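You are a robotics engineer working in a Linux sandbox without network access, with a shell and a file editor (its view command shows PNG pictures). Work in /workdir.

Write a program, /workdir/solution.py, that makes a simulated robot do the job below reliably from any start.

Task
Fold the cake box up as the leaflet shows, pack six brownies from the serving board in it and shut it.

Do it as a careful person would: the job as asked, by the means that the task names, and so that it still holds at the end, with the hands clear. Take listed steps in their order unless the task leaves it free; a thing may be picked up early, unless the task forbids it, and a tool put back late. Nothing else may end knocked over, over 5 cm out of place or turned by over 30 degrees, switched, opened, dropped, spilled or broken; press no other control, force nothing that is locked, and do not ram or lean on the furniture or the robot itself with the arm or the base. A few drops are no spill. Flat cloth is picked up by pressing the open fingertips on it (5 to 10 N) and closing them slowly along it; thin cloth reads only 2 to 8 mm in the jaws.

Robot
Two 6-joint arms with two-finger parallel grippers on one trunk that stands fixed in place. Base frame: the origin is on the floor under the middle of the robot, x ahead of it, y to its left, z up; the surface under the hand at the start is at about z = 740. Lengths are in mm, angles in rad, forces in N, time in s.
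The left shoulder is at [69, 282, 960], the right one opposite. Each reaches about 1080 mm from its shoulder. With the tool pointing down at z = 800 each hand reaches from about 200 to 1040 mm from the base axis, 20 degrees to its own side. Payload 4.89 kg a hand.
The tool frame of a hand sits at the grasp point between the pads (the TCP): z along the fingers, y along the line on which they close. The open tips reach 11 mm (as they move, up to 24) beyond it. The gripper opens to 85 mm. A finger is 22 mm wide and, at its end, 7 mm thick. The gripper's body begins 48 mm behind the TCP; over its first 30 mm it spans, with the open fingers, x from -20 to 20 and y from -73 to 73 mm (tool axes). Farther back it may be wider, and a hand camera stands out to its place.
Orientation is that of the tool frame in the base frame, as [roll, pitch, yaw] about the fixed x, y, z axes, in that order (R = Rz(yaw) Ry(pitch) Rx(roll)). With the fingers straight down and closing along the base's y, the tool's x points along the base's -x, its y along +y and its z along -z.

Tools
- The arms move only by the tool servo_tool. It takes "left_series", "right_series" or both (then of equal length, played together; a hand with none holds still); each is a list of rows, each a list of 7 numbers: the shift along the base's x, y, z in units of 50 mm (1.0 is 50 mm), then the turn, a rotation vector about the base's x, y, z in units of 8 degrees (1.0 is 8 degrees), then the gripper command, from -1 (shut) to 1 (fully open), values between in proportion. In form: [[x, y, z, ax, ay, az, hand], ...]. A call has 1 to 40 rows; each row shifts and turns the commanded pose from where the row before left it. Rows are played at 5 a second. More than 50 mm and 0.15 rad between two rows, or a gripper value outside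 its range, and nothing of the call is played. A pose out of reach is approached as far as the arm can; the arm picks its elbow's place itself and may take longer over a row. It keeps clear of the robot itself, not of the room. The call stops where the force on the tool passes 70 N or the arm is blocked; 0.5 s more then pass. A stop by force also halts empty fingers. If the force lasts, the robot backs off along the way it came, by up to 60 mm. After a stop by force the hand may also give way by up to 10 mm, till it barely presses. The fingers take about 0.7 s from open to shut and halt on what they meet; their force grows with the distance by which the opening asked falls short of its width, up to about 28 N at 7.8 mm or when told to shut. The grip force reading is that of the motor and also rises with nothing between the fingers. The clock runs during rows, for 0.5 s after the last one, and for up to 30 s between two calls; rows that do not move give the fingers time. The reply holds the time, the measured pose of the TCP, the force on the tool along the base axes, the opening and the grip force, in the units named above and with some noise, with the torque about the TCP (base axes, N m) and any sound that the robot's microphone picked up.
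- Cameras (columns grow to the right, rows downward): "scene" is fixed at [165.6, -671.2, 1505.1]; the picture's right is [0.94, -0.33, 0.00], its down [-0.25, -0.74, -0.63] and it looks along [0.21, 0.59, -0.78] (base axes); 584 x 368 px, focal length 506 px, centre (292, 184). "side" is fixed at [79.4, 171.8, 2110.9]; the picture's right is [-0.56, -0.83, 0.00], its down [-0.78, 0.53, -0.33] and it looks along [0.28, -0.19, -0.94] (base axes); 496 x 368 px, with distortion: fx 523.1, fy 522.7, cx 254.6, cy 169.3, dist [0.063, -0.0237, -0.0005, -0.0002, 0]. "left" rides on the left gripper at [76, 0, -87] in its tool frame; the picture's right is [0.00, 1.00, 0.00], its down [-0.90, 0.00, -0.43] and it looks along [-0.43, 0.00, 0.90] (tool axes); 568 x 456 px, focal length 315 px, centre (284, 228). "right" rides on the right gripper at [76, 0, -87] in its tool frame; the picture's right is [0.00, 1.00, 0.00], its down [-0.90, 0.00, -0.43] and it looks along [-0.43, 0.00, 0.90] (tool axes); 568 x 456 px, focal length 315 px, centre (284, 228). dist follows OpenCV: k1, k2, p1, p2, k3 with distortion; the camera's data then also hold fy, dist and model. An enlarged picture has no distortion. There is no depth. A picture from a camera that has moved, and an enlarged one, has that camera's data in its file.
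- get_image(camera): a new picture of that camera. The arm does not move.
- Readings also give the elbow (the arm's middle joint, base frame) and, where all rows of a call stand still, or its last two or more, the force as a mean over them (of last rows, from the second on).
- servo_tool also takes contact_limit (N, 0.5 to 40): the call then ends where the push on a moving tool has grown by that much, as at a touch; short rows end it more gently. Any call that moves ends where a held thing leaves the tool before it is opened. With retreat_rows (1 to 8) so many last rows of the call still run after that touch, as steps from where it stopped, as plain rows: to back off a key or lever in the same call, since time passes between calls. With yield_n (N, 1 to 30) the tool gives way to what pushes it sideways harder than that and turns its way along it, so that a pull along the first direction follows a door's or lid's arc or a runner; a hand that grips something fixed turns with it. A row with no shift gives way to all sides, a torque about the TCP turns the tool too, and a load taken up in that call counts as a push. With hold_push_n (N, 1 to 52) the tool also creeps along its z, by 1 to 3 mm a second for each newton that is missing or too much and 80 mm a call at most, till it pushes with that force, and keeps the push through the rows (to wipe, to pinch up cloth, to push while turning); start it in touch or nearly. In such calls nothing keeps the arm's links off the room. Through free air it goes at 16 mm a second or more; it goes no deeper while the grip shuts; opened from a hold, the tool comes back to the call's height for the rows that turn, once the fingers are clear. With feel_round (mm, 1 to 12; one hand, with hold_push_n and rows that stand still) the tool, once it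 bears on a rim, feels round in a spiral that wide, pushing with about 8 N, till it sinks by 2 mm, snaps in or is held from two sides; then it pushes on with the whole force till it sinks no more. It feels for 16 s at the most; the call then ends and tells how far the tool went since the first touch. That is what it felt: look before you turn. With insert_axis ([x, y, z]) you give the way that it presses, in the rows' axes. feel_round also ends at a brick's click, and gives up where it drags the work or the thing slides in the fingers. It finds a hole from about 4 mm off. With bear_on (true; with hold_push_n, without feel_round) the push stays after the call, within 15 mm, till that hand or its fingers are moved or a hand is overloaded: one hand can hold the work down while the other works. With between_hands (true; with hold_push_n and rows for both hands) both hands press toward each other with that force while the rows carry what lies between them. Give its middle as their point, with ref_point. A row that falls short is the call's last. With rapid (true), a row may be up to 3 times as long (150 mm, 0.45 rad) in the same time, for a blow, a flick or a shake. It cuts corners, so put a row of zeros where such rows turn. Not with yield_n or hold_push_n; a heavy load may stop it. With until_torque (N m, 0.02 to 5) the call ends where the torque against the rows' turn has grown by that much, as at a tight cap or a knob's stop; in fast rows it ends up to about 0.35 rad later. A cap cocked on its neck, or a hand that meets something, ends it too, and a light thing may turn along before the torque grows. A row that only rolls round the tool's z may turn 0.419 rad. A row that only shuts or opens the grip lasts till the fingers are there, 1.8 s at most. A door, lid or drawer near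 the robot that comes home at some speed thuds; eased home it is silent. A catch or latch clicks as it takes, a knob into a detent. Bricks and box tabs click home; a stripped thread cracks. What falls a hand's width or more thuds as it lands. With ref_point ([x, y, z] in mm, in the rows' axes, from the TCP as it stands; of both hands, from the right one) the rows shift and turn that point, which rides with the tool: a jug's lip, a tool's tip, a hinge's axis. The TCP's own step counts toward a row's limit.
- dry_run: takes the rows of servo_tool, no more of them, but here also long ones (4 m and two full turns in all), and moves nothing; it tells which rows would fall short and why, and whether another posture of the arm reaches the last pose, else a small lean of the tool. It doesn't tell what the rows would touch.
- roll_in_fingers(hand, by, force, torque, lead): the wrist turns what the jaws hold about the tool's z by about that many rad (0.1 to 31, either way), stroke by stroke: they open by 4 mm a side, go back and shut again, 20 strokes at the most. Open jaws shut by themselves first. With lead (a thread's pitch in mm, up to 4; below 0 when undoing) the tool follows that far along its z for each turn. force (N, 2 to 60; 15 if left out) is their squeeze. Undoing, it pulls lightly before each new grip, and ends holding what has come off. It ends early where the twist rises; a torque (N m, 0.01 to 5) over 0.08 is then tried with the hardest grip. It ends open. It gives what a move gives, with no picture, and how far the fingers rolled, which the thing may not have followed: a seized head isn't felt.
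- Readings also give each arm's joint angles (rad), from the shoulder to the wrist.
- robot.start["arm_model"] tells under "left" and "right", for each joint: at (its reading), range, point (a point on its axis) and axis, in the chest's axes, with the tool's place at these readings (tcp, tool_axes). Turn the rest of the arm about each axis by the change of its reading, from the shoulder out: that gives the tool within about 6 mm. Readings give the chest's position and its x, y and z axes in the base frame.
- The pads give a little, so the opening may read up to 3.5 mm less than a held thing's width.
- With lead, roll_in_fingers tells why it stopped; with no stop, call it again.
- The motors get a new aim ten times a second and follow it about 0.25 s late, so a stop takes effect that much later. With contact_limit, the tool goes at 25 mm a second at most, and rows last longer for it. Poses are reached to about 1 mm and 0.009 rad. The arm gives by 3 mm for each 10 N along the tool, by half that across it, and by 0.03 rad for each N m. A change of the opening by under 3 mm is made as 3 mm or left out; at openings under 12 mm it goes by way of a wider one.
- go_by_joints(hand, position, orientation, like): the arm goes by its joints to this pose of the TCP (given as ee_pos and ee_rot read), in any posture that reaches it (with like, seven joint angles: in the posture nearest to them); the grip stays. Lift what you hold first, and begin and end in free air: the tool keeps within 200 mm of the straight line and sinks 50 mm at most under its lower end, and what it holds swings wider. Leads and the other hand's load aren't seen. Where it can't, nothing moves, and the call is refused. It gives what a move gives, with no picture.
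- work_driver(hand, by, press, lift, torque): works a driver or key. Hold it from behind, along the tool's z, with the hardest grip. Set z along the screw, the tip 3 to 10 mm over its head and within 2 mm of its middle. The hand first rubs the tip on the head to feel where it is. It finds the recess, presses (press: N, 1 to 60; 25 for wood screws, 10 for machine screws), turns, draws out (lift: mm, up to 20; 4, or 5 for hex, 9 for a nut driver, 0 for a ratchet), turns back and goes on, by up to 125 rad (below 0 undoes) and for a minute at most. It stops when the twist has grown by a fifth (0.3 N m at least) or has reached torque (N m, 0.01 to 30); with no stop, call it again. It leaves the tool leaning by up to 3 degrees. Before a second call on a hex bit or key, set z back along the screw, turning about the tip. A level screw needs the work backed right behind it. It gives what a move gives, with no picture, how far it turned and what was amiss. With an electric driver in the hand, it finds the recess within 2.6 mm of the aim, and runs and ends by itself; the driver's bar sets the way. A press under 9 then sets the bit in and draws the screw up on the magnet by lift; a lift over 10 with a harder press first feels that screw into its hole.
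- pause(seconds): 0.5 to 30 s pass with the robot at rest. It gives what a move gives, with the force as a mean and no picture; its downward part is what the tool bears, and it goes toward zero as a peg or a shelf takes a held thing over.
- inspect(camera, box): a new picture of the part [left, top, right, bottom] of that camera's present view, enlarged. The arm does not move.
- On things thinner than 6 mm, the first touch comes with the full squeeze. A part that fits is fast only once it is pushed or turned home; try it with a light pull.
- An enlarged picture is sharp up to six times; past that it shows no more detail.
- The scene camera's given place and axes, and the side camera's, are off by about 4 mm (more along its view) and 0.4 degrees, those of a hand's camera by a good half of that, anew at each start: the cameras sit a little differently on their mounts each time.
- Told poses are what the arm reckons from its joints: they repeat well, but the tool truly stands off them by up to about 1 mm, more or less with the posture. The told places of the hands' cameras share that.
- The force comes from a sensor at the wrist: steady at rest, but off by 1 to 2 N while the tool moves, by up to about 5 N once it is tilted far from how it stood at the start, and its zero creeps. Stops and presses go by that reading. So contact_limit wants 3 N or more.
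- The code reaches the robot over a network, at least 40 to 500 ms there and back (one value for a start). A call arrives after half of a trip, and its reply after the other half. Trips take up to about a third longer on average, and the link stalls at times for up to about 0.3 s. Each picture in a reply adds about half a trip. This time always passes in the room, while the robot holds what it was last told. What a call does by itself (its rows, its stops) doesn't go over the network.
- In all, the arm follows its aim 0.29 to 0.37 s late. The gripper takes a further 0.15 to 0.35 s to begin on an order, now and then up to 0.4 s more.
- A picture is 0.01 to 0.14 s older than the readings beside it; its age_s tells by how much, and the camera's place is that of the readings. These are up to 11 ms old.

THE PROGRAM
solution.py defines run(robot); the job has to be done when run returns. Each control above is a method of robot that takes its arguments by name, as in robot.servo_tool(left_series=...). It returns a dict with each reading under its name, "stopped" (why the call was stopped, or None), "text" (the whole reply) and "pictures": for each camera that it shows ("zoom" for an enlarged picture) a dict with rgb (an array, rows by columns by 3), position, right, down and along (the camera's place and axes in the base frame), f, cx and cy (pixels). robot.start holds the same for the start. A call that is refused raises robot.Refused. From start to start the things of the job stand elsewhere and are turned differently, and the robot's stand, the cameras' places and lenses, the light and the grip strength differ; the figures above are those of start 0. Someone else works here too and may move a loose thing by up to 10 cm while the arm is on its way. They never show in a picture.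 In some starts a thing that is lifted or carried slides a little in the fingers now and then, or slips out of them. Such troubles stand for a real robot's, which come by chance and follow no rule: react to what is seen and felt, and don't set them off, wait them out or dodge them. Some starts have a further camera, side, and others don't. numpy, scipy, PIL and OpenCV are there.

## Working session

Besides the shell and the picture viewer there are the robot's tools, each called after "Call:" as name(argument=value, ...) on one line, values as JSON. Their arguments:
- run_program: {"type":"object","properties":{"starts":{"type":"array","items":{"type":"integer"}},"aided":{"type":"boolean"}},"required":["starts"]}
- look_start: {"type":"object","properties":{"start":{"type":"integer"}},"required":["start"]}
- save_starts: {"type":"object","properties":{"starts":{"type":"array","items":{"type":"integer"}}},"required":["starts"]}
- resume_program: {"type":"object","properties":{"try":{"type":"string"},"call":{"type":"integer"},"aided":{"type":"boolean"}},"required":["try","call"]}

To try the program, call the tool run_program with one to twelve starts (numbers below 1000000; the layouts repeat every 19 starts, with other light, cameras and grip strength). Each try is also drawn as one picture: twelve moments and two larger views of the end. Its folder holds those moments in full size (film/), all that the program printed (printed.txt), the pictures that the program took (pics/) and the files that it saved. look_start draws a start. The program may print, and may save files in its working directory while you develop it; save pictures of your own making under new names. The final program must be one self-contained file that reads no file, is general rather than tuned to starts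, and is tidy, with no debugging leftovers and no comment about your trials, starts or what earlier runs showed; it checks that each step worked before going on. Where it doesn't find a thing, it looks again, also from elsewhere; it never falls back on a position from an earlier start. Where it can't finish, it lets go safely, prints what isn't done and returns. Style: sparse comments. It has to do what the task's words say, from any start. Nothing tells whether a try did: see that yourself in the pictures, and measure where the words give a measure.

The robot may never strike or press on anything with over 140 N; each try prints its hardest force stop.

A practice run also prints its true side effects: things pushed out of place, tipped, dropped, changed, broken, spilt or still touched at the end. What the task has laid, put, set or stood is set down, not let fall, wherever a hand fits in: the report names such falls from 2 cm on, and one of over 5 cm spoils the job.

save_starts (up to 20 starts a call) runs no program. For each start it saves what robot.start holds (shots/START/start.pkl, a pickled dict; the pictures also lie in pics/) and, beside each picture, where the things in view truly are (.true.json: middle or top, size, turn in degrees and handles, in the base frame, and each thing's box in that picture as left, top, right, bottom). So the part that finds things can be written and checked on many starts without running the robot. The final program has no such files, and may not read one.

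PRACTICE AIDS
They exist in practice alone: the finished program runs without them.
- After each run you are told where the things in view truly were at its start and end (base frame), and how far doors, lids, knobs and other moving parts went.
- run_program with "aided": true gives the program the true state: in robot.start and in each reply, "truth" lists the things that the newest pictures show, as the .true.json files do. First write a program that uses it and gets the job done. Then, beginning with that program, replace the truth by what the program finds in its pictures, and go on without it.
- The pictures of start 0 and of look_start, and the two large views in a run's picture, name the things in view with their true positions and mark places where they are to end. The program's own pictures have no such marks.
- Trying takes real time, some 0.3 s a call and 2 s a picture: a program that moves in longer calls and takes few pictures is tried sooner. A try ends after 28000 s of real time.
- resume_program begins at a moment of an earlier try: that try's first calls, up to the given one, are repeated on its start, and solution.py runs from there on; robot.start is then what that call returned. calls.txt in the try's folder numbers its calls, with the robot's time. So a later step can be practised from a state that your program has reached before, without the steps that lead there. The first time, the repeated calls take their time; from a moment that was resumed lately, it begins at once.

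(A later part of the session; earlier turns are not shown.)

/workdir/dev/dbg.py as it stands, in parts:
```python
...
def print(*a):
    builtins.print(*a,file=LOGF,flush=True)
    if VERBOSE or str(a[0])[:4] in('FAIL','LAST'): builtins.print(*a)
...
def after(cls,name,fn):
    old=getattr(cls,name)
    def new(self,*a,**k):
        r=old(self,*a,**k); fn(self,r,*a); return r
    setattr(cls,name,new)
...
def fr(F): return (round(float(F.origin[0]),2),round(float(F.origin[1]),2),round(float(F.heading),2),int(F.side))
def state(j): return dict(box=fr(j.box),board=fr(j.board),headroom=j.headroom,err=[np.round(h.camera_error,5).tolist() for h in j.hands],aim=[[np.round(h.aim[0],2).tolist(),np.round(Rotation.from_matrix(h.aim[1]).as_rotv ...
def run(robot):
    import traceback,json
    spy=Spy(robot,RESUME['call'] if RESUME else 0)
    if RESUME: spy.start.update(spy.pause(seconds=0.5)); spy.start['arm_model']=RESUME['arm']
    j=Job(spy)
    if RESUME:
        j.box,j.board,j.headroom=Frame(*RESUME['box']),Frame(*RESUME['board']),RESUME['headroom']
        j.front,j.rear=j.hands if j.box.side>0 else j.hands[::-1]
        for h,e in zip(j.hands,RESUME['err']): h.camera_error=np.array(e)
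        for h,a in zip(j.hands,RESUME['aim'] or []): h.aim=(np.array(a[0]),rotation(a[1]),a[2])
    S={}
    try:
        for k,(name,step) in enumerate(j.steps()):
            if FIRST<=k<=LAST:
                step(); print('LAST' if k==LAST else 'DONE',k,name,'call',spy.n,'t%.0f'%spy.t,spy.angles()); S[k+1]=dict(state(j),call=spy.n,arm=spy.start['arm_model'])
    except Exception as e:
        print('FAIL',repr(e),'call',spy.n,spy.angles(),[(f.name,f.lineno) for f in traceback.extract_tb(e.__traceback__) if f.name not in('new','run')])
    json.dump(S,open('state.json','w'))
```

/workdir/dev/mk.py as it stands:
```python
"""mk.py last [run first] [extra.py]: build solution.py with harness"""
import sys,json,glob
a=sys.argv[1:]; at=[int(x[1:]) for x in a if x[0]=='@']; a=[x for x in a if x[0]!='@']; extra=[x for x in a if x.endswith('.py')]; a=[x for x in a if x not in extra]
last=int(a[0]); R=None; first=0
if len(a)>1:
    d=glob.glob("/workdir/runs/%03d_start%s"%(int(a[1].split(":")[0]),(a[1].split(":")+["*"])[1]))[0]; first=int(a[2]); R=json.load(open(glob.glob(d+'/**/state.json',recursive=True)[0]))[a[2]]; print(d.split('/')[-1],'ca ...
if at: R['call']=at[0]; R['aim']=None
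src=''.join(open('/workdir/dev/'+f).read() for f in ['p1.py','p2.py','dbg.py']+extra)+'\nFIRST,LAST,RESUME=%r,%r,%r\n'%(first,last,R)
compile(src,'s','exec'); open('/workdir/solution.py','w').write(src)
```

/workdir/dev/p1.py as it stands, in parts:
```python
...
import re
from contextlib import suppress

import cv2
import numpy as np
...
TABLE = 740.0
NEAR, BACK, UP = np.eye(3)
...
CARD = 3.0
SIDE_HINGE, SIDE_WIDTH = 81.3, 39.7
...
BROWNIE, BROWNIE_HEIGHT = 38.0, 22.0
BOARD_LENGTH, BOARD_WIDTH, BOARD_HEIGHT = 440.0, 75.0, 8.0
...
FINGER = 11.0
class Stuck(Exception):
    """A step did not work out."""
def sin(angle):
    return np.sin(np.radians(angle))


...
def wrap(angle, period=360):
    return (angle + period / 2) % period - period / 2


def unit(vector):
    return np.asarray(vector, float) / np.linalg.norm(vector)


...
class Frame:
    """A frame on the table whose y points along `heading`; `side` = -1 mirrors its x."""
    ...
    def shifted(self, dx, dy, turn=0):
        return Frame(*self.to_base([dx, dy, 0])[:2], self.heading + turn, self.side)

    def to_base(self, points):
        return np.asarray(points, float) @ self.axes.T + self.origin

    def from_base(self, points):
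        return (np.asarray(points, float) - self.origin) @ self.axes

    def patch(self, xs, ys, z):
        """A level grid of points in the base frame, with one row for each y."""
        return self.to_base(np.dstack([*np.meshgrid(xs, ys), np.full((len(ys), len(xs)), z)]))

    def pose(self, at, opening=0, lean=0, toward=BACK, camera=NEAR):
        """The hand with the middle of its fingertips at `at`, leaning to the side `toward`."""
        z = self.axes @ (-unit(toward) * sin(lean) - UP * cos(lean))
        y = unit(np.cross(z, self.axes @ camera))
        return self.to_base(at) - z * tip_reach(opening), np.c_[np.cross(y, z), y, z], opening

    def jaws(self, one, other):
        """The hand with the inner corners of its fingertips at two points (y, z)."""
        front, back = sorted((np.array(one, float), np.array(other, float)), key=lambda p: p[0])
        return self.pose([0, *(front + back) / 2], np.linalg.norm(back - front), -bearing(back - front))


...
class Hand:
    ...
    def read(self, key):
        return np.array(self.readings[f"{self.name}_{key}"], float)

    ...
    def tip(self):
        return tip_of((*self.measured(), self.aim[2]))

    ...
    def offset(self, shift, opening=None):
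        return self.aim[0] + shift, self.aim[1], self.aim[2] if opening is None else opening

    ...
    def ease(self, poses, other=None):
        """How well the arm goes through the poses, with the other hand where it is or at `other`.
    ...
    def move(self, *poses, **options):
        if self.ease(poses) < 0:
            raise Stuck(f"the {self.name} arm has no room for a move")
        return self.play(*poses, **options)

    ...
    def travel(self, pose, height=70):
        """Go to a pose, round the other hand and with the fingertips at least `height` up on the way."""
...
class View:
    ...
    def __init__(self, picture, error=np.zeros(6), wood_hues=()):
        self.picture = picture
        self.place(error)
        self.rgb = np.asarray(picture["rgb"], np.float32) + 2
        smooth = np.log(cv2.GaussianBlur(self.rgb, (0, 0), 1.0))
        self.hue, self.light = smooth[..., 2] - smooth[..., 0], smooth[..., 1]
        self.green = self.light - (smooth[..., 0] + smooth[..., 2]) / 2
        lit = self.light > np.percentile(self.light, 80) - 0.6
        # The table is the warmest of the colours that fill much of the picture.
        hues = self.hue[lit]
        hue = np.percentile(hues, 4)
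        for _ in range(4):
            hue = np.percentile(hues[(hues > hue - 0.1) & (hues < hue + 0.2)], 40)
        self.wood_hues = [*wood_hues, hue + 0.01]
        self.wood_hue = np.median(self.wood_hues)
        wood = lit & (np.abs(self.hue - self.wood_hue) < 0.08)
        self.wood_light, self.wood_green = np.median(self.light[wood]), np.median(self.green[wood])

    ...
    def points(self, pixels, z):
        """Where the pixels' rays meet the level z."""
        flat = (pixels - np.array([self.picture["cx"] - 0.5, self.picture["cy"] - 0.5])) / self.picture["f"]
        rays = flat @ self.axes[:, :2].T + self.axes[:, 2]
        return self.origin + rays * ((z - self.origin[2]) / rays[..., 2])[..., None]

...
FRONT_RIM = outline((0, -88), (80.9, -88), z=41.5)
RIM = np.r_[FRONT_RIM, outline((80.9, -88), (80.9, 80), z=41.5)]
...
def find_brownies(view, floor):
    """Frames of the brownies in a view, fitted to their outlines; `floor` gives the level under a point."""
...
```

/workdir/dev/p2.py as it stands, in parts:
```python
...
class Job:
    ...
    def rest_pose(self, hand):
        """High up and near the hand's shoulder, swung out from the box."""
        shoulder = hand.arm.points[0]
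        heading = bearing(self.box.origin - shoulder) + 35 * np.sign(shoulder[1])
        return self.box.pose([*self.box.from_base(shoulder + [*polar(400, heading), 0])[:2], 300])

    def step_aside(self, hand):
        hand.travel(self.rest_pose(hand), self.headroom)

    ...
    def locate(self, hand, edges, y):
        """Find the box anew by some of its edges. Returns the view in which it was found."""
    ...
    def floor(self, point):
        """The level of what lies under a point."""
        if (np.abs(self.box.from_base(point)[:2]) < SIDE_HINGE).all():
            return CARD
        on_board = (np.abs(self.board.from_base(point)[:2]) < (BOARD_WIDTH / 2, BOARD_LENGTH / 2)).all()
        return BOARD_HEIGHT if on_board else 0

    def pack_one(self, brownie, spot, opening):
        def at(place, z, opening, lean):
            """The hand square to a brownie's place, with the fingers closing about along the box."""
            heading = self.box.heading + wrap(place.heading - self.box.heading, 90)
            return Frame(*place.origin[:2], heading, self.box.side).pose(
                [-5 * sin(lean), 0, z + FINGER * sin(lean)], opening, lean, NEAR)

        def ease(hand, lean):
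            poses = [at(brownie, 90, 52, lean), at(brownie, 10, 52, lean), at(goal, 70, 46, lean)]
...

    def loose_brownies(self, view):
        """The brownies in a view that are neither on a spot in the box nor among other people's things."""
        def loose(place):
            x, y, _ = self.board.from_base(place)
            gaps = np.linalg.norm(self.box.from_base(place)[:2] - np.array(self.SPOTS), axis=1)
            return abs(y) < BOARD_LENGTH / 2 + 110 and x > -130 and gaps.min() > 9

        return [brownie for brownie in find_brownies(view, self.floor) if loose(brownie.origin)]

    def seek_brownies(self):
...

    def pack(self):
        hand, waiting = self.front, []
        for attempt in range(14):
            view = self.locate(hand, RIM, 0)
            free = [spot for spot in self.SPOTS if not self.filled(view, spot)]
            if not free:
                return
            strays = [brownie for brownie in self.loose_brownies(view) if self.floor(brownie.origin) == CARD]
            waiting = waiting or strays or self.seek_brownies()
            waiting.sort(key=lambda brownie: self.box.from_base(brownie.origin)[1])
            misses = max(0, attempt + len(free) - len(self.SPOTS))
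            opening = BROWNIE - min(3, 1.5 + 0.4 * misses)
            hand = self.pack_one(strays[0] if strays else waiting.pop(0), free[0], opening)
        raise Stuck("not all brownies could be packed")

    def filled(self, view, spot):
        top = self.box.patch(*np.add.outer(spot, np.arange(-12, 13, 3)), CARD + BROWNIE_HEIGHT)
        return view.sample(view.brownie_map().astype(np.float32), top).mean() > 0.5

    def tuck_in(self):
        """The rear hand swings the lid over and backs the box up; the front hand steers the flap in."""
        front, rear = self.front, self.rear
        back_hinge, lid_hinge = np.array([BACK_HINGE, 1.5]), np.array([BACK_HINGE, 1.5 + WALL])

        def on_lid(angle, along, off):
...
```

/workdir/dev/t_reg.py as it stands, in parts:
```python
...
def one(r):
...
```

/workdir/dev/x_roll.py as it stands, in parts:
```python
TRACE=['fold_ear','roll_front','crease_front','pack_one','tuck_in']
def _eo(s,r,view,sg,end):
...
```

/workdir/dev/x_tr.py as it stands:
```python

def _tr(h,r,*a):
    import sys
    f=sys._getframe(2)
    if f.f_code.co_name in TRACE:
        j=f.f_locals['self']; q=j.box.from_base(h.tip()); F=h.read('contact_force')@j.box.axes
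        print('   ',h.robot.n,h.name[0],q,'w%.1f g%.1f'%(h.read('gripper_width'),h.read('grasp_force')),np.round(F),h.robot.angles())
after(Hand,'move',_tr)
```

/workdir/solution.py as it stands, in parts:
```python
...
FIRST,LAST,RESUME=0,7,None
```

View /tmp/m.png

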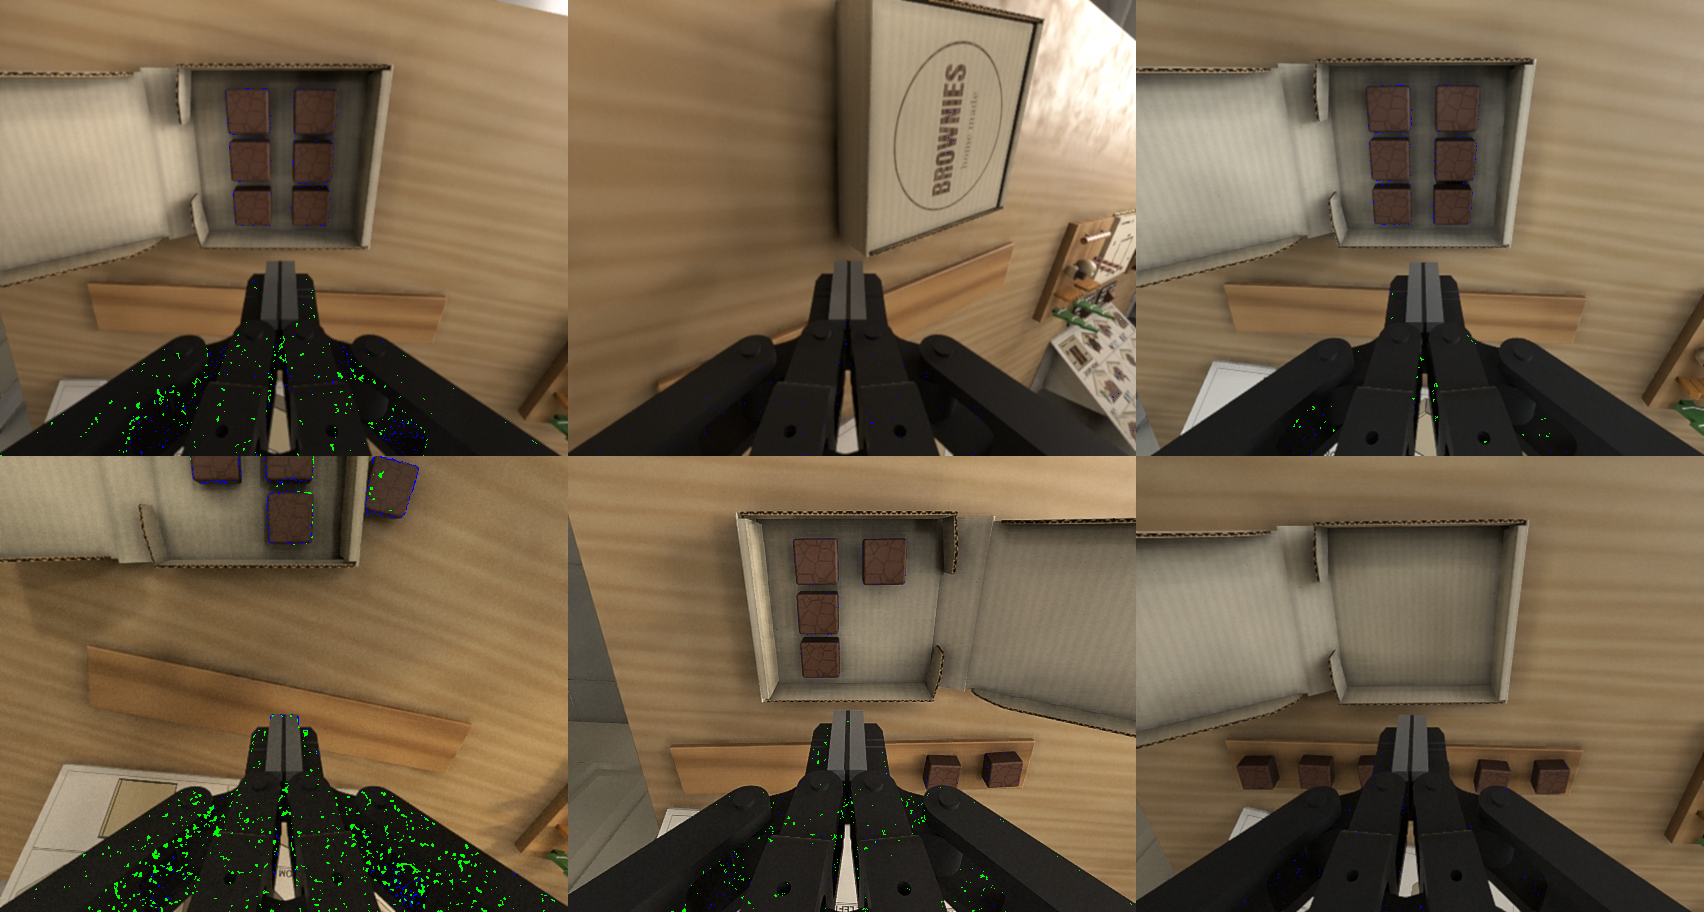

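```bash
cd /workdir/dev; python - <<'E'
s=open('p1.py').read()
s=s.replace("self.wood_hue = np.median(self.wood_hues)","self.wood_hue = sorted(self.wood_hues)[len(self.wood_hues) // 4]").replace("hue + 0.01]","hue + 0.015]")
open('p1.py','w').write(s)
E
python t_reg.py | cut -c1-200; ls; cat t_sur.py 2>/dev/null | head -30
```

```text
084_start29 d1.0  | 20>20 10>10 25>26 29>26 31>22 27>25 30>27 30>28 27>27 | blank 0..1
084_start30 d0.4  291_l:4>3 | 28>28 8>7 25>25 27>27 31>30 30>30 30>26 28>24 19>18 | blank -3..1
084_start31 d0.8  | 27>26 0>0 26>26 30>30 28>28 30>29 9>22 3>27 24>24 | blank -0..1
084_start32 d3.9  | 28>28 9>9 28>28 30>30 29>28 30>30 32>30 28>29 23>24 | blank -0..0
084_start35 d0.4  030_l:2>3 343_l:1>2 | 27>27 10>10 30>30 31>31 33>33 31>30 30>27 29>24 27>27 | blank 0..1
084_start37 d0.2  257_l:3>2 | 32>32 9>9 27>30 28>28 29>27 29>29 30>30 33>27 9>9 0>10 0>0 22>22 5>3 6>6 | blank -0..3
087_start39 d0.6  021_r:3>4 | 27>27 10>10 31>31 32>33 32>30 30>33 28>28 28>19 27>27 | blank 0..3
087_start40 d0.2  018_l:0>1 | 25>25 9>9 27>30 29>30 25>25 28>28 28>27 31>30 30>29 31>31 25>26 27>25 27>21 26>22 | blank -1..1
087_start41 d0.4  | 33>33 8>8 26>28 30>32 29>28 28>30 30>30 32>32 29>29 | blank -2..0
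087_start43 d0.3  018_l:4>3 | 29>27 9>9 27>27 28>28 31>32 27>27 27>25 28>28 9>7 27>27 27>27 18>25 | blank -0..12
087_start44 d0.3  018_l:3>2 | 25>26 7>4 24>26 29>27 27>27 24>24 27>26 27>23 6>7 30>24 5>5 | blank -0..3
087_start46 d0.4  | 30>30 9>9 30>31 27>27 32>32 30>30 30>28 29>26 27>27 | blank -1..6
091_start42 d0.3  370_r:3>1 | 24>27 10>11 28>30 28>30 25>27 26>26 27>27 27>26 16>16 | blank -2..2
091_start45 d0.4  316_r:6>4 | 30>30 8>8 31>31 30>30 28>28 30>28 28>28 33>33 25>27 | blank -1..0
091_start47 d0.4  345_r:4>3 | 23>18 0>0 28>28 28>28 30>27 28>27 28>28 40>26 0>0 29>28 29>29 | blank -13..3
091_start48 d0.4  288_r:4>3 | 26>24 9>9 25>23 30>25 27>27 24>22 22>19 29>28 9>7 28>27 28>30 | blank -1..3
091_start49 d0.6  029_l:4>3 279_l:3>2 351_l:1>0 354_l:1>0 364_l:4>6 367_l:1>0 | 30>30 11>10 0>0 0>0 0>0 0>-0 0>0 0>0 0>0 0>0 0>0 0>0 0>0 0>0 0>0 0>0 0>0 0>0 0>0 0>0 0>0 0>0 0>0 0>0 0>0 | blank -3..1
091_start50 d1.4  006_r:3>2 | 28>28 2>3 30>22 28>26 11>27 -0>22 | blank -5..2
091_start51 d0.4  373_l:4>2 | 30>30 9>9 25>28 32>32 30>30 30>30 30>29 32>32 11>10 33>32 30>30 15>14 | blank -0..0
091_start52 d0.3  | 25>25 0>0 32>32 26>26 31>27 26>28 30>27 29>29 28>28 | blank -32..2
091_start53 d0.3  | 22>22 10>7 22>23 20>22 16>22 23>21 18>22 13>19 8>9 24>23 25>25 | blank -5..1
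091_start54 d0.3  317_r:3>4 | 20>20 10>10 24>23 23>23 30>26 27>24 28>27 29>27 30>30 | blank -0..0
cols.py
dbg.py
e1.py
e10.py
e11.py
e12.py
e13.py
e14.py
e15.py
e16.py
e17.py
e18.py
e19.py
e2.py
e3.py
e4.py
e5.py
e6.py
e7.py
e8.py
e9.py
geo.py
kin.py
km.py
km2.py
ld.py
lib0.py
lib1.py
lib2.py
m3.py
m4.py
m5.py
mk.py
mk.sh
mock.py
mock2.py
mont.py
p1.py
p1_064.py
p1_091.py
p2.py
p2_064.py
p2_075.py
p2_084.py
p2_091.py
p2_old.py
rect.py
smoke.py
t1.py
t2.py
t3.py
t4.py
t5.py
t6.py
t7.py
t_ear.py
t_h.py
t_reg.py
t_rim.py
t_sv.py
t_sv2.py
t_sv3.py
t_sv4.py
t_v.py
t_wood.py
t_wood2.py
t_wood3.py
t_wood4.py
tb.py
tb2.py
top.py
tv.py
x_creep.py
x_exp.py
x_pk.py
x_roll.py
x_shut.py
x_tr.py
x_v.py
```

```bash
cd /workdir/dev; cat > t_v.py <<'E'
exec(open('t_reg.py').read().split('for r,out in')[0])
for r in ('091_start52','091_start47'):
    print([(p[:5],n,round(a[1]),round(b[1])) for p,n,(a,b) in one('../runs/'+r)[1] if n<=30])
    print(open('../runs/'+r+'/log.txt').read()[:700])
E
python t_v.py
```

```text
[('005_l', 4, 78, 78), ('006_r', 5, 61, 29), ('013_r', 10, 67, 67), ('015_r', 12, 51, 53), ('018_r', 14, 42, 43), ('022_l', 17, 101, 101), ('024_l', 19, 64, 64), ('027_l', 21, 61, 60), ('037_l', 28, 53, 53)]
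  search 0.78 (584.7, -17.52, 219.0, 1)
  loc 10 r [0.2 2.7] -0.1 f37 
  cal r [1.  0.9 0.6] [ 3.3 -5.3 -2.6] [-1.1 -0.1] -0.3
  loc 17 l [ 0.4 -2. ] -0.5 f51 
  cal l [-1.  -2.  -6.1] [-0.7  0.7  0.4] [-0.5 -0.4] -0.5
DONE 0 finding the things call 21 t46 
  loc 28 l [-0.1  0.9] -0.6 f53 Lbe=1
  panel 43 True Lbe=1 Rbe=-27 Rfe=-27 Rs=89
  loc 45 l [-0.5  0. ] 0.1 f57 Lbe=1 Rbe=-27 Rs=89
  flat? 0.00
  loc 49 l [-0.8 -0.8] 0.1 f111 Lbe=1 Rbe=-27 Rfe=-27 Rs=89
  boxmove 53 [584. -19.] [654.  93.]
  loc 57 l [-0.9 -0.5] -0.5 f111 Lbe=1 Rbe=-27 Rfe=-27 Rs=89
  loc 64 l [ 0.1 -0.1] -0.5 f84 Lbe=1 Rbe=-27 Rfe=-27 Rs=89
  panel 79 True Lbe=-11 Lfe=-11 Ls=85 Rbe=-27 Rfe=-27 Rs=89
  loc 81 l [ 0.4 -
[('005_l', 4, 64, 64), ('006_r', 5, 78, 75), ('013_r', 10, 66, 65), ('015_r', 12, 78, 78), ('018_r', 14, 43, 46), ('022_l', 17, 84, 84), ('024_l', 19, 57, 57), ('027_l', 21, 40, 40), ('037_l', 28, 51, 38)]
  search 0.69 (498.67, 0.5, 231.0, 1)
  loc 10 r [-1.9 -1.1] 0.2 f63 
  cal r [ 0.5 -0.2  0.6] [-1.1 -0.5 -0.3] [-1.3 -1.1] 0.2
  loc 17 l [-2.4 -0.3] 0.5 f59 
  cal l [0.6 0.1 1.8] [-1.6 -1.2 -0.5] [-0.9 -1.4] 0.4
DONE 0 finding the things call 21 t44 
  loc 28 l [-1.8 -1. ] 0.3 f36 Lbe=1
  panel 43 True bw=1 Lbe=1 Rbe=-28 Rfe=-28 Rs=90
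  loc 45 l [-0.9 -1.4] 0.4 f38 bw=1 Lbe=1 lid=-1 Rbe=-28 Rs=90
  flat? 0.00
  loc 49 l [-1.2 -1.4] 0.5 f91 Lbe=1 Rbe=-28 Rfe=-28 Rs=90
  boxmove 53 [505.   0.] [659.  89.]
  loc 57 l [-0.4 -1.4] 0.3 f108 Lbe=1 Rbe=-28 Rfe=-28 Rs=90
  loc 64 l [-0.6 -0.8] 0.4 f82 Lbe=1 Rbe=-28 Rfe=-28 Rs=90
  panel 79 True Lbe=-13 Lfe=-13 Ls=86 Rbe=-28 Rfe=-28 Rs=90
  loc 81 
```

```bash
cd /workdir/dev; cat t_sv4.py; cat m3.py | head -70; cat smoke.py
```

```text
import pickle,sys,json,cv2,numpy as np
exec(open('p1.py').read()+open('p2.py').read())
from top import truth
def band(a,b):
    def f(self):
        card=np.interp(self.hue-self.wood_hue,[0,0.26,a,b],[0,1,1,0])
        return np.where(self.light > self.wood_light - 0.7, card, np.nan).astype(np.float32)
    return f
def scores(views,F):
    edges=BLANK; cell, middle = 4.0, edges[:, :3].mean(0); frame=Frame(600,0,0)
    arm = int(np.linalg.norm(edges[:, :3] - middle, axis=1).max() / cell) + 5
    half = int(420 / cell) + arm; centre = frame.to_base(middle)
    grid = centre + cell * np.dstack([*np.mgrid[-half:half + 1, -half:half + 1], np.zeros((2 * half + 1,) * 2)])
    maps = np.array([view.sample(view.card_map(), grid) for view in views]) - 0.5
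    card = (np.nansum(maps, 0) / np.maximum(np.isfinite(maps).sum(0), 1)).astype(np.float32)
    g=grid[arm:-arm,arm:-arm]; near=np.linalg.norm(g-F.to_base(middle),axis=2)<40; t=f=0
    for turn in range(0,360,3):
        axes = frame.shifted(0, 0, turn).axes; kernel = np.zeros((2 * arm + 1,) * 2, np.float32)
        for out in (-11, -5, 5, 11):
            cells = np.rint((edges[:, :3] + out * edges[:, 3:] - middle) @ axes.T / cell).astype(int) + arm
            np.add.at(kernel, (cells[:, 0], cells[:, 1]), -np.sign(out) / (2 * len(edges)))
        s = cv2.filter2D(card, -1, kernel)[arm:-arm, arm:-arm]
        if abs(wrap(turn-F.heading))<10: t=max(t,s[near].max()); f=max(f,s[~near].max())
        else: f=max(f,s.max())
    return t,f
old=View.card_map; R=[]
for n in range(59):
    st=pickle.load(open(f'/workdir/shots/{n}/start.pkl','rb')); T=truth(n); b=T['cake box']; F=Frame(*b['centre'][:2],b['yaw']+90)
    views=[View(st['pictures'][c]) for c in ('scene','left','right')]; r=[]
    for m in (old,band(.33,.41)):
        View.card_map=m; r+=scores(views,F)
    R.append(r)
R=np.array(R)
for k in (0,2):
    o=np.argsort(R[:,k]-R[:,k+1])[:8]; print(' '.join('%d:%.2f/%.2f'%(n,R[n,k],R[n,k+1]) for n in o), 'min true %.2f max false %.2f'%(R[:,k].min(),R[:,k+1].max()))
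from mock2 import *
import mock2
for n in eval(sys.argv[1]):
    for Y in eval(sys.argv[2]):
        J=trial(n,Y); best={}
        for m,g,h,w in LOG:
            if m<0.25 or g<7:
                k=w.split('/')[0].split(':')[0][:9]+':'+w.split('/')[-1]+h; o=best.get(k,(9,999)); best[k]=(min(o[0],m),min(o[1],g))
        print(n,'Y%.0f'%J.board.from_base(J.box.origin)[1],'; '.join('%s%s%s'%(k,' m%.2f'%v[0] if v[0]<.25 else '',' g%.0f'%v[1] if v[1]<7 else '') for k,v in sorted(best.items(),key=lambda kv:min(kv[1][0],kv[1][1]/100))[:4]),flush=True)
"""run solution.py against a dummy robot that replays the start; catches typos early"""
import pickle,runpy,os,json,numpy as np
os.chdir('/tmp')
class R:
    class Refused(Exception): pass
    def __init__(s):
        s.start=pickle.load(open('/workdir/shots/0/start.pkl','rb')); s.n=0
        s.start['truth']=[dict(name='cake box',centre=[374,-56,742],yaw=175,tilt=0)]
    def __getattr__(s,k):
        def f(**a):
            s.n+=1
            if s.n>12: raise s.Refused('smoke end')
            return dict(s.start,stopped=None,text='')
        return f
runpy.run_path('/workdir/solution.py')['run'](R()); print('smoke ok')
```

```bash
cd /workdir/dev; sed -i 's/for m in (old,band(.33,.41)):/for m in (old,):/; s/for k in (0,2):/for k in (0,):/' t_sv4.py; time python t_sv4.py; cp p1.py /tmp/p1n.py; cp p1_091.py p1.py; python t_sv4.py; cp /tmp/p1n.py p1.py; cat mock2.py
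```

```text
3:0.50/0.39 36:0.56/0.45 42:0.46/0.30 30:0.52/0.34 27:0.50/0.32 25:0.54/0.35 31:0.59/0.39 47:0.52/0.32 min true 0.46 max false 0.48
36:0.56/0.44 3:0.50/0.39 42:0.46/0.30 25:0.53/0.35 27:0.50/0.32 30:0.52/0.34 49:0.52/0.32 31:0.59/0.39 min true 0.46 max false 0.48
"""kinematic mock: python mock2.py starts Ys"""
import sys,pickle,traceback,numpy as np
exec(open('/workdir/dev/p1.py').read()+open('/workdir/dev/p2.py').read())
sys.path.insert(0,'/workdir/dev'); from top import truth
A=np.array
class Mock:
    class Refused(Exception): pass
    def __init__(s,n):
        s.start=pickle.load(open(f'/workdir/shots/{n}/start.pkl','rb')); s.T=truth(n); s.rows=0; s.calls=0
        s.arm={h:Arm(s.start['arm_model'][h],s.start['chest position']) for h in ('left','right')}
        s.q={h:A(s.start[h+'_joint angles'])[Arm.JOINTS] for h in s.arm}; s.g={h:85 for h in s.arm}
        s.P={h:(A(s.start[h+'_ee_pos']),Rotation.from_euler('xyz',s.start[h+'_ee_rot']).as_matrix()) for h in s.arm}; s.k=0
    def rep(s):
        r={'stopped':None,'text':'heard: click, click'}; s.calls+=1
        for h in s.arm:
            r[h+'_ee_pos']=s.P[h][0]; r[h+'_ee_rot']=Rotation.from_matrix(s.P[h][1]).as_euler('xyz'); r[h+'_gripper_width']=s.g[h]+2; r[h+'_grasp_force']=2
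            r[h+'_joint angles']=np.insert(s.q[h],2,0); r[h+'_mean force']=[0,0,0]
        return r
    def servo_tool(s,**k):
        for h in s.arm:
            for r in k.get(h+'_series',[]):
                assert np.linalg.norm(r[:3])<=1.0001 and np.linalg.norm(r[3:6])*8<8.6
                s.P[h]=(s.P[h][0]+A(r[:3])*50,Rotation.from_rotvec(np.radians(8)*A(r[3:6])).as_matrix()@s.P[h][1]); s.g[h]=(r[6]+1)*42.5
                s.q[h],e=s.arm[h].inverse(s.q[h],s.P[h]); s.rows+=1
            if 'hold_push_n' in k and h+'_series' in k: s.deep=h
        return s.rep()
    def pause(s,**k): return s.rep()
LOG=[]
def where():
    return '/'.join('%s:%d'%(f.name,f.lineno-OFF) for f in traceback.extract_stack() if f.filename=='<string>' and f.name not in('move','travel','<module>','<genexpr>'))
OFF=open('/workdir/dev/p1.py').read().count('\n')
_move=Hand.move
def move(self,*poses,step=40,rest=0,**o):
    path=self.path(poses,40); ob=self.other.arm.capsules(self.other.joints(),self.other.aim[2]); P=list(self.postures(path)); m=min(p[0] for p in P); g=min(clearance(p[1],ob) for p in P); LOG.append((m,g,self.name[0],where()))
    R=self.robot; q=self.joints()
    for p in path: q,_=self.arm.inverse(q,p)
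    R.q[self.name]=q; R.P[self.name]=path[-1][:2]; R.g[self.name]=path[-1][2]; self.aim=path[-1]; self.readings.update(R.rep()); self.clicks+=2
    R.rows+=len(self.path(poses,step))+rest
    return False
Hand.move=move
def touch(self,pose): self.move(raised(pose,5)); return True
Hand.touch=touch
Hand.force=lambda s:np.zeros(3)
Hand.view=lambda s:None
class MJ(Job):
    def survey(s):
        b=s.robot.T['cake box']; s.br=[Frame(*o['centre'][:2],o['yaw']) for o in s.robot.T.values() if o['name']=='brownie']
        blank=Frame(*b['centre'][:2],b['yaw']+90); row=A([f.origin for f in s.br])
        side=-np.sign(blank.from_base(row.mean(0))[0]); s.box=Frame(*blank.origin[:2],blank.heading,side)
        s.front,s.rear=s.hands if side>0 else s.hands[::-1]
        middle=row.mean(0); heading=bearing(np.linalg.svd(row-middle)[2][0])
        s.board=Frame(*middle[:2],s.box.heading+wrap(heading-s.box.heading,180),side)
        if getattr(s,'jit',None) is not None: s.box=s.box.shifted(*s.jit)
        for hand, y in zip(s.hands, (190, -190)): hand.travel(Frame(600,0,90).pose([-170, y, 370], camera=[*polar(-1, 0), 0]), 300)
        s.mock_calibrate()
    def mock_calibrate(s):
        for hand in s.hands: hand.travel(s.rest_pose(hand),300)
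        for hand,y in ((s.rear,110),(s.front,30)):
            s.step_aside(hand.other)
            for t in (0,45,-45): s.look(hand,y,turn=t)
    def locate(s,hand,edges,y): return s.look(hand,y)
    def lies_flat(s,v,e): return len(e)<45 and e[0,2]>40
    def ear_is_in(s,*a): return True
    def filled(s,*a): return False
    def is_shut(s):
        s.look(s.front,0); s.step_aside(s.front); s.rear.travel(s.box.pose([-40, 150, 110], 0, 35), s.headroom); s.step_aside(s.rear); return True
    def fold_panel(s,*a,**k):
        f=[np.zeros(3),s.box.axes@a[2]*5]; Hand.force=lambda h:f.pop(0); r=Job.fold_panel(s,*a,**k); return r
    def fold_back_wall(s):
        f=[np.zeros(3),UP*5]; Hand.force=lambda h:f.pop(0); Job.fold_back_wall(s)
    def tuck_in(s):
        f=[np.zeros(3),-s.box.axes[:,1]*5]; Hand.force=lambda h:f.pop(0); Job.tuck_in(s)
    def pack(s):
        global find_brownies
        hand=s.front; s.locate(hand,RIM,0); s.loose_brownies=lambda v:[1]; s.seek_brownies()
        for b,spot in zip(sorted(s.br,key=lambda b:s.box.from_base(b.origin)[1]),s.SPOTS):
            find_brownies=lambda *a:[b]; hand=s.pack_one(b,spot,36.5); s.locate(hand,RIM,0)
def trial(n,Y,first=0,last=9,jit=None):
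    LOG.clear(); R=Mock(n); J=MJ(R); J.Y=Y; J.jit=jit
    for k,(name,step) in enumerate(J.steps()):
        if k<=last: step()
    return J
if __name__=='__main__':
    for n in eval(sys.argv[1]):
        for Y in eval(sys.argv[2]):
            J=trial(n,Y); a=min(LOG,key=lambda l:l[0]); b=min(LOG,key=lambda l:l[1])
            print(n,Y,'side %d hd %.0f'%(J.box.side,J.box.heading),'m %.2f %s %s'%(a[0],*a[2:]),'| g %.0f %s %s'%b[1:],J.robot.rows,J.robot.calls,flush=True)
real	0m40.027s
user	0m38.256s
sys	0m0.275s
```

```bash
cd /workdir/dev; python - <<'E'
s=open('p2.py').read()
old=s[s.index('    def pack_one('):s.index('    def loose_brownies(')]
new='''    def no_room(self, place, brownies):
        """A wall or another brownie is where the open fingers would go."""
        fingers = place.patch((-FINGER, FINGER), np.r_[-42:-25:4, 26:43:4], 0)
        walls = np.abs(np.abs(self.box.from_base(fingers)[..., :2]).max(2) - SIDE_HINGE)
        return walls.min() < 4 or any(
            np.abs(other.from_base(fingers[1:-1])[..., :2]).max(2).min() < BROWNIE / 2 for other in brownies)

    def plan_grip(self, brownie, others, goal):
        """The hand, its lean and the brownie's frame, turned so that the fingers close along its y."""
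        def merit(hand, lean, turn):
            place = brownie.squared_to(self.box, turn)
            poses = [place.grip(90, 52, lean), place.grip(10, 52, lean), goal.grip(70, 46, lean)]
            return (hand.ease(poses, self.rest_pose(hand.other))
                    - (lean + abs(turn)) / 100 - 2 * self.no_room(place, others))

        hand, lean, turn = max(product((self.front, self.rear), (0, 16), (0, 90, -90)),
                               key=lambda plan: merit(*plan))
        return hand, lean, brownie.squared_to(self.box, turn)

    def pick(self, hand, lean, place, opening):
        """Grip the brownie near a place. Returns where it stands and on what level, or None."""
        over = place.grip(90, 52, lean)
        inward = unit((hand.arm.points[0] - over[0]) * (1, 1, 0))
        hand.travel((over[0] + inward * 80 + UP * 80, *over[1:]), self.headroom)
        hand.move(over, rest=2)
        seen = [brownie for brownie in find_brownies(hand.view(), self.floor)
                if np.linalg.norm(brownie.origin - place.origin) < 30]
        if not seen:
            return None
        place, level = seen[0].squared_to(place), self.floor(seen[0].origin)
        hand.move(place.grip(level + 35, 52, lean))
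        if hand.move(place.grip(level + 5, 52, lean), step=4, contact_limit=4):
            if hand.tip()[2] > TABLE + BOARD_HEIGHT + 7:
                hand.move(hand.offset(UP * 40))
                return None
            level = BOARD_HEIGHT
        # Cake dents easily: close in small steps, to just under its width.
        hand.move(*(place.grip(level + 5, opening + gap, lean) for gap in (9.6, 6.4, 3.2, 0)), rest=4)
        return place, level

    def carry(self, hand, lean, place, level, spot):
        """Set the held brownie down on a spot, or back on its place if the box is no longer there."""
        def set_down(place, level):
            hand.move(place.grip(level + 5.3, opening, lean), step=3, rest=2, contact_limit=4)
            return hand.tip()[2] < TABLE + level + 20

        opening, goal = hand.aim[2], self.box.shifted(*spot)
        x, y, _ = self.box.from_base(place.origin)
        round_the_lid = [self.box.shifted(np.sign(x) * 140, spot[1])] if y > 60 else []
        way = [frame.grip(53, opening, lean) for frame in (place, *round_the_lid, goal)]
        hand.move(*way, step=20, rest=1)
        if not (find_edges(hand.view(), self.box, FRONT_RIM, 4)[0].sum() > 4 and set_down(goal, CARD)):
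            hand.move(*way[::-1], step=20, rest=1)
            set_down(place, level)
        hand.move(hand.offset(0, 46), rest=3)
        hand.move(hand.offset(UP * 60), step=20)

'''
s=s.replace(old,new)
old=s[s.index('    def pack(self):'):s.index('    def filled(')]
new='''    def pack(self):
        hand, waiting = self.front, []
        for attempt in range(14):
            view = self.locate(hand, RIM, 0)
            free = [spot for spot in self.SPOTS if not self.filled(view, spot)]
            if not free:
                return
            strays = [brownie for brownie in self.loose_brownies(view) if self.floor(brownie.origin) == CARD]
            waiting = waiting or strays or self.seek_brownies()
            waiting.sort(key=lambda brownie: self.box.from_base(brownie.origin)[1])
            brownie = strays[0] if strays else waiting[0]
            waiting = [other for other in waiting if other is not brownie]
            hand, lean, place = self.plan_grip(brownie, waiting + find_brownies(view, self.floor),
                                               self.box.shifted(*free[0]))
            self.step_aside(hand.other)
            misses = max(0, attempt + len(free) - len(self.SPOTS))
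            held = self.pick(hand, lean, place, BROWNIE - min(3, 1.5 + 0.4 * misses))
            if held:
                self.carry(hand, lean, *held, free[0])
            else:
                waiting = []
        raise Stuck("not all brownies could be packed")

'''
s=s.replace(old,new)
open('p2.py','w').write(s)
s=open('p1.py').read()
s=s.replace("from contextlib import suppress\n","from contextlib import suppress\nfrom itertools import product\n")
s=s.replace('''    def to_base(self, points):''','''    def squared_to(self, other, turn=0):
        """This frame, turned by quarter turns till it points about like `other`, and on by `turn`."""
        return Frame(*self.origin[:2], other.heading + wrap(self.heading - other.heading, 90) + turn, other.side)

    def to_base(self, points):''',1)
s=s.replace('''    def jaws(self, one, other):''','''    def grip(self, z, opening, lean):
        """The hand round what stands at the origin, with the lowest corner of its fingertips at z."""
        return self.pose([-5 * sin(lean), 0, z + FINGER * sin(lean)], opening, lean, NEAR)

    def jaws(self, one, other):''',1)
open('p1.py','w').write(s)
s=open('mock2.py').read()
s=s.replace("find_brownies=lambda *a:[b]; hand=s.pack_one(b,spot,36.5); s.locate(hand,RIM,0)","find_brownies=lambda *a:[b]; hand,lean,place=s.plan_grip(b,s.br,s.box.shifted(*spot)); assert abs(wrap(place.heading-s.box.heading))<46; s.step_aside(hand.other); s.carry(hand,lean,*s.pick(hand,lean,place,36.5),spot); s.locate(hand,RIM,0)")
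s=s.replace("Hand.view=lambda s:None","Hand.view=lambda s:None\nfind_edges=lambda *a:(np.ones(20),)")
open('mock2.py','w').write(s)
s=open('x_roll.py').read()
s=s.replace("'pack_one'","'pick','carry','set_down'")
s+='''
_fe=find_edges
def find_edges(v,f,e,r):
    o=_fe(v,f,e,r)
    if e is FRONT_RIM: print('  rimcheck',o[0].sum())
    return o
after(Job,'plan_grip',lambda j,r,*a:print('  plan',r[0].name,r[1],'%.0f'%wrap(r[2].heading-j.box.heading),j.box.from_base(r[2].origin)))
'''
open('x_roll.py','w').write(s)
s=open('dbg.py').read()
s=s.replace("err=[np.round(h.camera_error,5).tolist() for h in j.hands],","err=[np.round(h.camera_error,5).tolist() for h in j.hands],hues=[np.round(h.wood_hues,3).tolist() for h in j.hands],")
s=s.replace("        for h,a in zip(j.hands,RESUME['aim']","        for h,e in zip(j.hands,RESUME.get('hues',[])): h.wood_hues=e\n        for h,a in zip(j.hands,RESUME['aim']")
open('dbg.py','w').write(s)
E
time python m3.py "range(38,57)" "[0]"; python mk.py 7 91:49 6 x_tr.py x_roll.py; python smoke.py
```

```text
38 Y-50 fold_lid:fold_panel:173r m0.17; shut:tuck_in:564r m0.12; shut:tuck_in:563r m0.13; roll_fron:roll_front:354l m0.16
39 Y-0 
40 Y-30 shut:tuck_in:563r m0.22
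41 Y-110 shut:tuck_in:563r m0.23
42 Y-10 
43 Y-50 
44 Y-10 fold_lid:fold_panel:180r m0.25; fold_lid:fold_panel:175r m0.25
45 Y0 
46 Y-70 roll_fron:crease_front:330l m0.22
47 Y-170 shut:tuck_in:563r m0.23
48 Y-0 
49 Y-10 
50 Y-150 
51 Y-10 shut:tuck_in:568l m0.19; shut:tuck_in:569l m0.19; pick:pick:462l m0.23
52 Y-170 shut:tuck_in:563r m0.23
53 Y-90 
54 Y-28 fold_back:fold_back_wall:391r m0.23; shut:tuck_in:563l m0.22
55 Y-110 
56 Y-10 
091_start49 call 215
FAIL Stuck('the box is not to be seen') call 225  [('pack', 1031), ('locate', 589)]
smoke ok
real	1m43.934s
user	1m40.846s
sys	0m0.206s
```

Call:
resume_program(try="091_start49", call=215, aided=true)

```text
start 49: the program ran to its end; ended at 642 s after 17 calls; force stops 0; side effects: brownie is still touched; picture: runs/092_start49/film.png
truly, at the start (base frame, mm): cake box middle [423.0, -108.0, 741.0], turned -147.0 degrees; brownie middle [634.0, 181.0, 759.0], turned -83.0 degrees; cake box inside top [424.0, -109.0, 743.0], turned -147.0 degrees; brownie middle [664.0, -178.0, 759.0], turned -84.0 degrees; brownie middle [648.0, -35.0, 759.0], turned -81.0 degrees; brownie middle [649.0, 37.0, 759.0], turned -85.0 degrees; brownie middle [656.0, -107.0, 759.0], turned -88.0 degrees; brownie middle [642.0, 109.0, 759.0], turned -90.0 degrees; snowman head middle [653.0, 413.0, 767.0], turned -90.0 degrees; cake box lid flap middle [590.0, -361.0, 741.0], turned to 0.0 degrees (shut 90.0, open 0.0); fir tree middle [749.0, 438.0, 790.0], turned -90.0 degrees; fence panel middle [705.0, 438.0, 766.0], turned -90.0 degrees; snowman body middle [653.0, 463.0, 766.0], turned -90.0 degrees; cake box lid middle [537.0, -281.0, 741.0], turned to 0.0 degrees (shut 90.0, open 0.0); cake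 box left lid wing middle [615.0, -232.0, 741.0], turned to 0.0 degrees (shut 90.0, open 0.0); serving board middle [651.0, 1.0, 744.0], turned -86.0 degrees
truly, at the end (base frame, mm): cake box middle [417.0, -96.0, 741.0], turned -160.0 degrees; brownie middle [633.0, 182.0, 760.0], turned -83.0 degrees; cake box inside top [417.0, -98.0, 743.0], turned -160.0 degrees; brownie middle [664.0, -178.0, 759.0], turned -84.0 degrees; brownie middle [648.0, -35.0, 759.0], turned -81.0 degrees; brownie middle [649.0, 37.0, 759.0], turned -85.0 degrees; brownie middle [656.0, -107.0, 759.0], turned -88.0 degrees; brownie middle [642.0, 109.0, 759.0], turned -90.0 degrees; serving board middle [651.0, 1.0, 744.0], turned -86.0 degrees; cake box lid flap middle [506.0, -347.0, 854.0], turned to 51.3 degrees (shut 90.0, open 0.0); snowman head middle [653.0, 413.0, 767.0], turned -90.0 degrees; cake box right lid wing middle [407.0, -298.0, 814.0], turned to 93.7 degrees (shut 90.0, open 0.0); cake box left front ear middle [443.0, 2.0, 762.0], turned to 89.5 degrees (shut 90.0, open 0.0); fence panel middle [705.0, 438.0, 766.0], turned -90.0 degrees; cake box lid middle [481.0, -277.0, 800.0], turned to -0.9 degrees (shut 90.0, open 0.0); fir tree middle [749.0, 438.0, 790.0], turned -90.0 degrees
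truly, parts that move: cake box lid flap turns from 90 (shut) to 0 (open) degrees: 0 at the start, 0 to 98.3 on the way, 51.3 at the end; cake box lid turns from 90 (shut) to 0 (open) degrees: 0 at the start, -1.2 to 0.9 on the way, -0.9 at the end; cake box left lid wing turns from 90 (shut) to 0 (open) degrees: 0 at the start, 0 to 172 on the way, 93.5 at the end; cake box right lid wing turns from 90 (shut) to 0 (open) degrees: 0 at the start, 0 to 172 on the way, 93.7 at the end; cake box back wall turns from 90 (shut) to 0 (open) degrees: -0 at the start, -0.3 to 89.5 on the way, 29.1 at the end; cake box left back ear turns from 90 (shut) to 0 (open) degrees: 0 at the start, -35.3 to 153.9 on the way, 80.6 at the end; cake box right back ear turns from 90 (shut) to 0 (open) degrees: 0 at the start, -27.6 to 154.1 on the way, 80.5 at the end; cake box left front ear turns from 90 (shut) to 0 (open) degrees: 0 at the start, -35.3 to 151 on the way, 89.5 at the end
FAIL KeyError("local variable ''self'' is not defined") call 232 Lfe=90 lid=-1 lidflap=51 Rlidwg=94 [('pack', 1046), ('carry', 1004), ('set_down', 994), ('_tr', 1211)]
```

```bash
cd /workdir/dev; sed -i "s/j=f.f_locals\['self'\];/j=f.f_locals['self'] if 'self' in f.f_locals else f.f_back.f_locals['self'];/" x_tr.py; cat ../runs/092_start49/log.txt | cut -c1-140; python mk.py 7 91:49 6 x_tr.py x_roll.py
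```

```text
  loc 218 l [-1.   0.4] -0.6 f27 fw=89 inw=98 Lbe=80 Lfe=90 Ls=88 lidflap=51 Rs=88 wtop=81
  plan left 0 -2 [-201.5 -161.8    0. ]
    224 l [-201.  -162.3   88.9] w52.4 g0.0 [ 1. -1.  1.] fw=89 inw=98 Lfe=90 Ls=88 lidflap=51 wtop=81
    226 l [-201.6 -162.2   41.8] w52.4 g0.0 [-0. -1.  1.] fw=89 inw=98 Lfe=90 Ls=88 lidflap=51 wtop=81
    227 l [-201.8 -162.1   11.8] w52.4 g0.2 [-0. -0.  0.] fw=89 inw=98 Lfe=90 Ls=88 lidflap=51 wtop=81
    228 l [-202.  -162.    11.4] w36.9 g0.5 [ 0. -0.  1.] fw=89 inw=98 Lfe=90 Ls=88 lidflap=51 wtop=81
  boxmove 229 [454.  -6.] [417. -96.]
    229 l [ 47.9 -28.3  51.3] w36.9 g0.9 [-0. -0.  1.] fw=89 inw=98 Lbe=81 Lfe=90 Ls=88 Rfe=90 Rs=88 wtop=81
  rimcheck 0
    231 l [-201.4 -161.7   51.3] w36.9 g0.8 [ 0. -0.  0.] Lfe=90 lid=-1 lidflap=51 Rlidwg=94
FAIL KeyError("local variable ''self'' is not defined") call 232 Lfe=90 lid=-1 lidflap=51 Rlidwg=94 [('pack', 1046), ('carry', 1004), ('set_
091_start49 call 215
```

Call:
resume_program(try="091_start49", call=215, aided=true)

```text
start 49: the program ran to its end; ended at 866 s after 125 calls; force stops 0; side effects: none; picture: runs/093_start49/film.png
truly, at the start (base frame, mm): cake box middle [423.0, -108.0, 741.0], turned -147.0 degrees; brownie middle [634.0, 181.0, 759.0], turned -83.0 degrees; cake box inside top [424.0, -109.0, 743.0], turned -147.0 degrees; brownie middle [664.0, -178.0, 759.0], turned -84.0 degrees; brownie middle [648.0, -35.0, 759.0], turned -81.0 degrees; brownie middle [649.0, 37.0, 759.0], turned -85.0 degrees; brownie middle [656.0, -107.0, 759.0], turned -88.0 degrees; brownie middle [642.0, 109.0, 759.0], turned -90.0 degrees; snowman head middle [653.0, 413.0, 767.0], turned -90.0 degrees; cake box lid flap middle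 [590.0, -361.0, 741.0], turned to 0.0 degrees (shut 90.0, open 0.0); fir tree middle [749.0, 438.0, 790.0], turned -90.0 degrees; fence panel middle [705.0, 438.0, 766.0], turned -90.0 degrees; snowman body middle [653.0, 463.0, 766.0], turned -90.0 degrees; cake box lid middle [537.0, -281.0, 741.0], turned to 0.0 degrees (shut 90.0, open 0.0); cake box left lid wing middle [615.0, -232.0, 741.0], turned to 0.0 degrees (shut 90.0, open 0.0); serving board middle [651.0, 1.0, 744.0], turned -86.0 degrees
truly, at the end (base frame, mm): cake box middle [455.0, -4.0, 741.0], turned -173.0 degrees; brownie middle [406.0, 20.0, 754.0], turned -82.0 degrees; cake box inside top [455.0, -5.0, 743.0], turned -173.0 degrees; brownie middle [450.0, 26.0, 754.0], turned -83.0 degrees; brownie middle [496.0, 32.0, 754.0], turned -82.0 degrees; brownie middle [414.0, -40.0, 754.0], turned -82.0 degrees; brownie middle [458.0, -34.0, 754.0], turned -82.0 degrees; brownie middle [505.0, -28.0, 754.0], turned -82.0 degrees; snowman head middle [653.0, 413.0, 767.0], turned -90.0 degrees; wafer roll middle [594.0, 485.0, 762.0], turned 0.0 degrees; snowman body middle [653.0, 463.0, 766.0], turned -90.0 degrees; cake box wall top middle [444.0, 79.0, 780.0], turned to 91.5 degrees (shut 90.0, open 0.0); candy stick middle [653.0, 511.0, 776.0], turned -90.0 degrees; cake box right back ear middle [407.0, -94.0, 761.0], turned to 89.2 degrees (shut 90.0, open 0.0); cake box back wall middle [466.0, -91.0, 761.0], turned to 86.8 degrees (shut 90.0, open 0.0); cake box front wall middle [444.0, 83.0, 761.0], turned to 89.2 degrees (shut 90.0, open 0.0)
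truly, parts that move: cake box lid flap turns from 90 (shut) to 0 (open) degrees: 0 at the start, 0 to 103.9 on the way, 85.3 at the end; cake box lid turns from 90 (shut) to 0 (open) degrees: 0 at the start, -0.7 to 93.9 on the way, 93.9 at the end; cake box left lid wing turns from 90 (shut) to 0 (open) degrees: 0 at the start, 0 to 93.5 on the way, 92.6 at the end; cake box left back ear turns from 90 (shut) to 0 (open) degrees: 80.5 at the start, 80.5 to 90 on the way, 89.2 at the end; cake box right back ear turns from 90 (shut) to 0 (open) degrees: 80.5 at the start, 80.5 to 90 on the way, 89.2 at the end; cake box back wall turns from 90 (shut) to 0 (open) degrees: 29.1 at the start, 29.1 to 90.6 on the way, 86.8 at the end; cake box left side turns from 90 (shut) to 0 (open) degrees: 88.3 at the start, 88.3 to 89.1 on the way, 89.1 at the end; cake box right side turns from 90 (shut) to 0 (open) degrees: 88.3 at the start, 88.3 to 89.2 on the way, 89.1 at the end
LAST 7 shutting call 340 t866 bw=87 fw=89 Rbe=89 wtop=92
```

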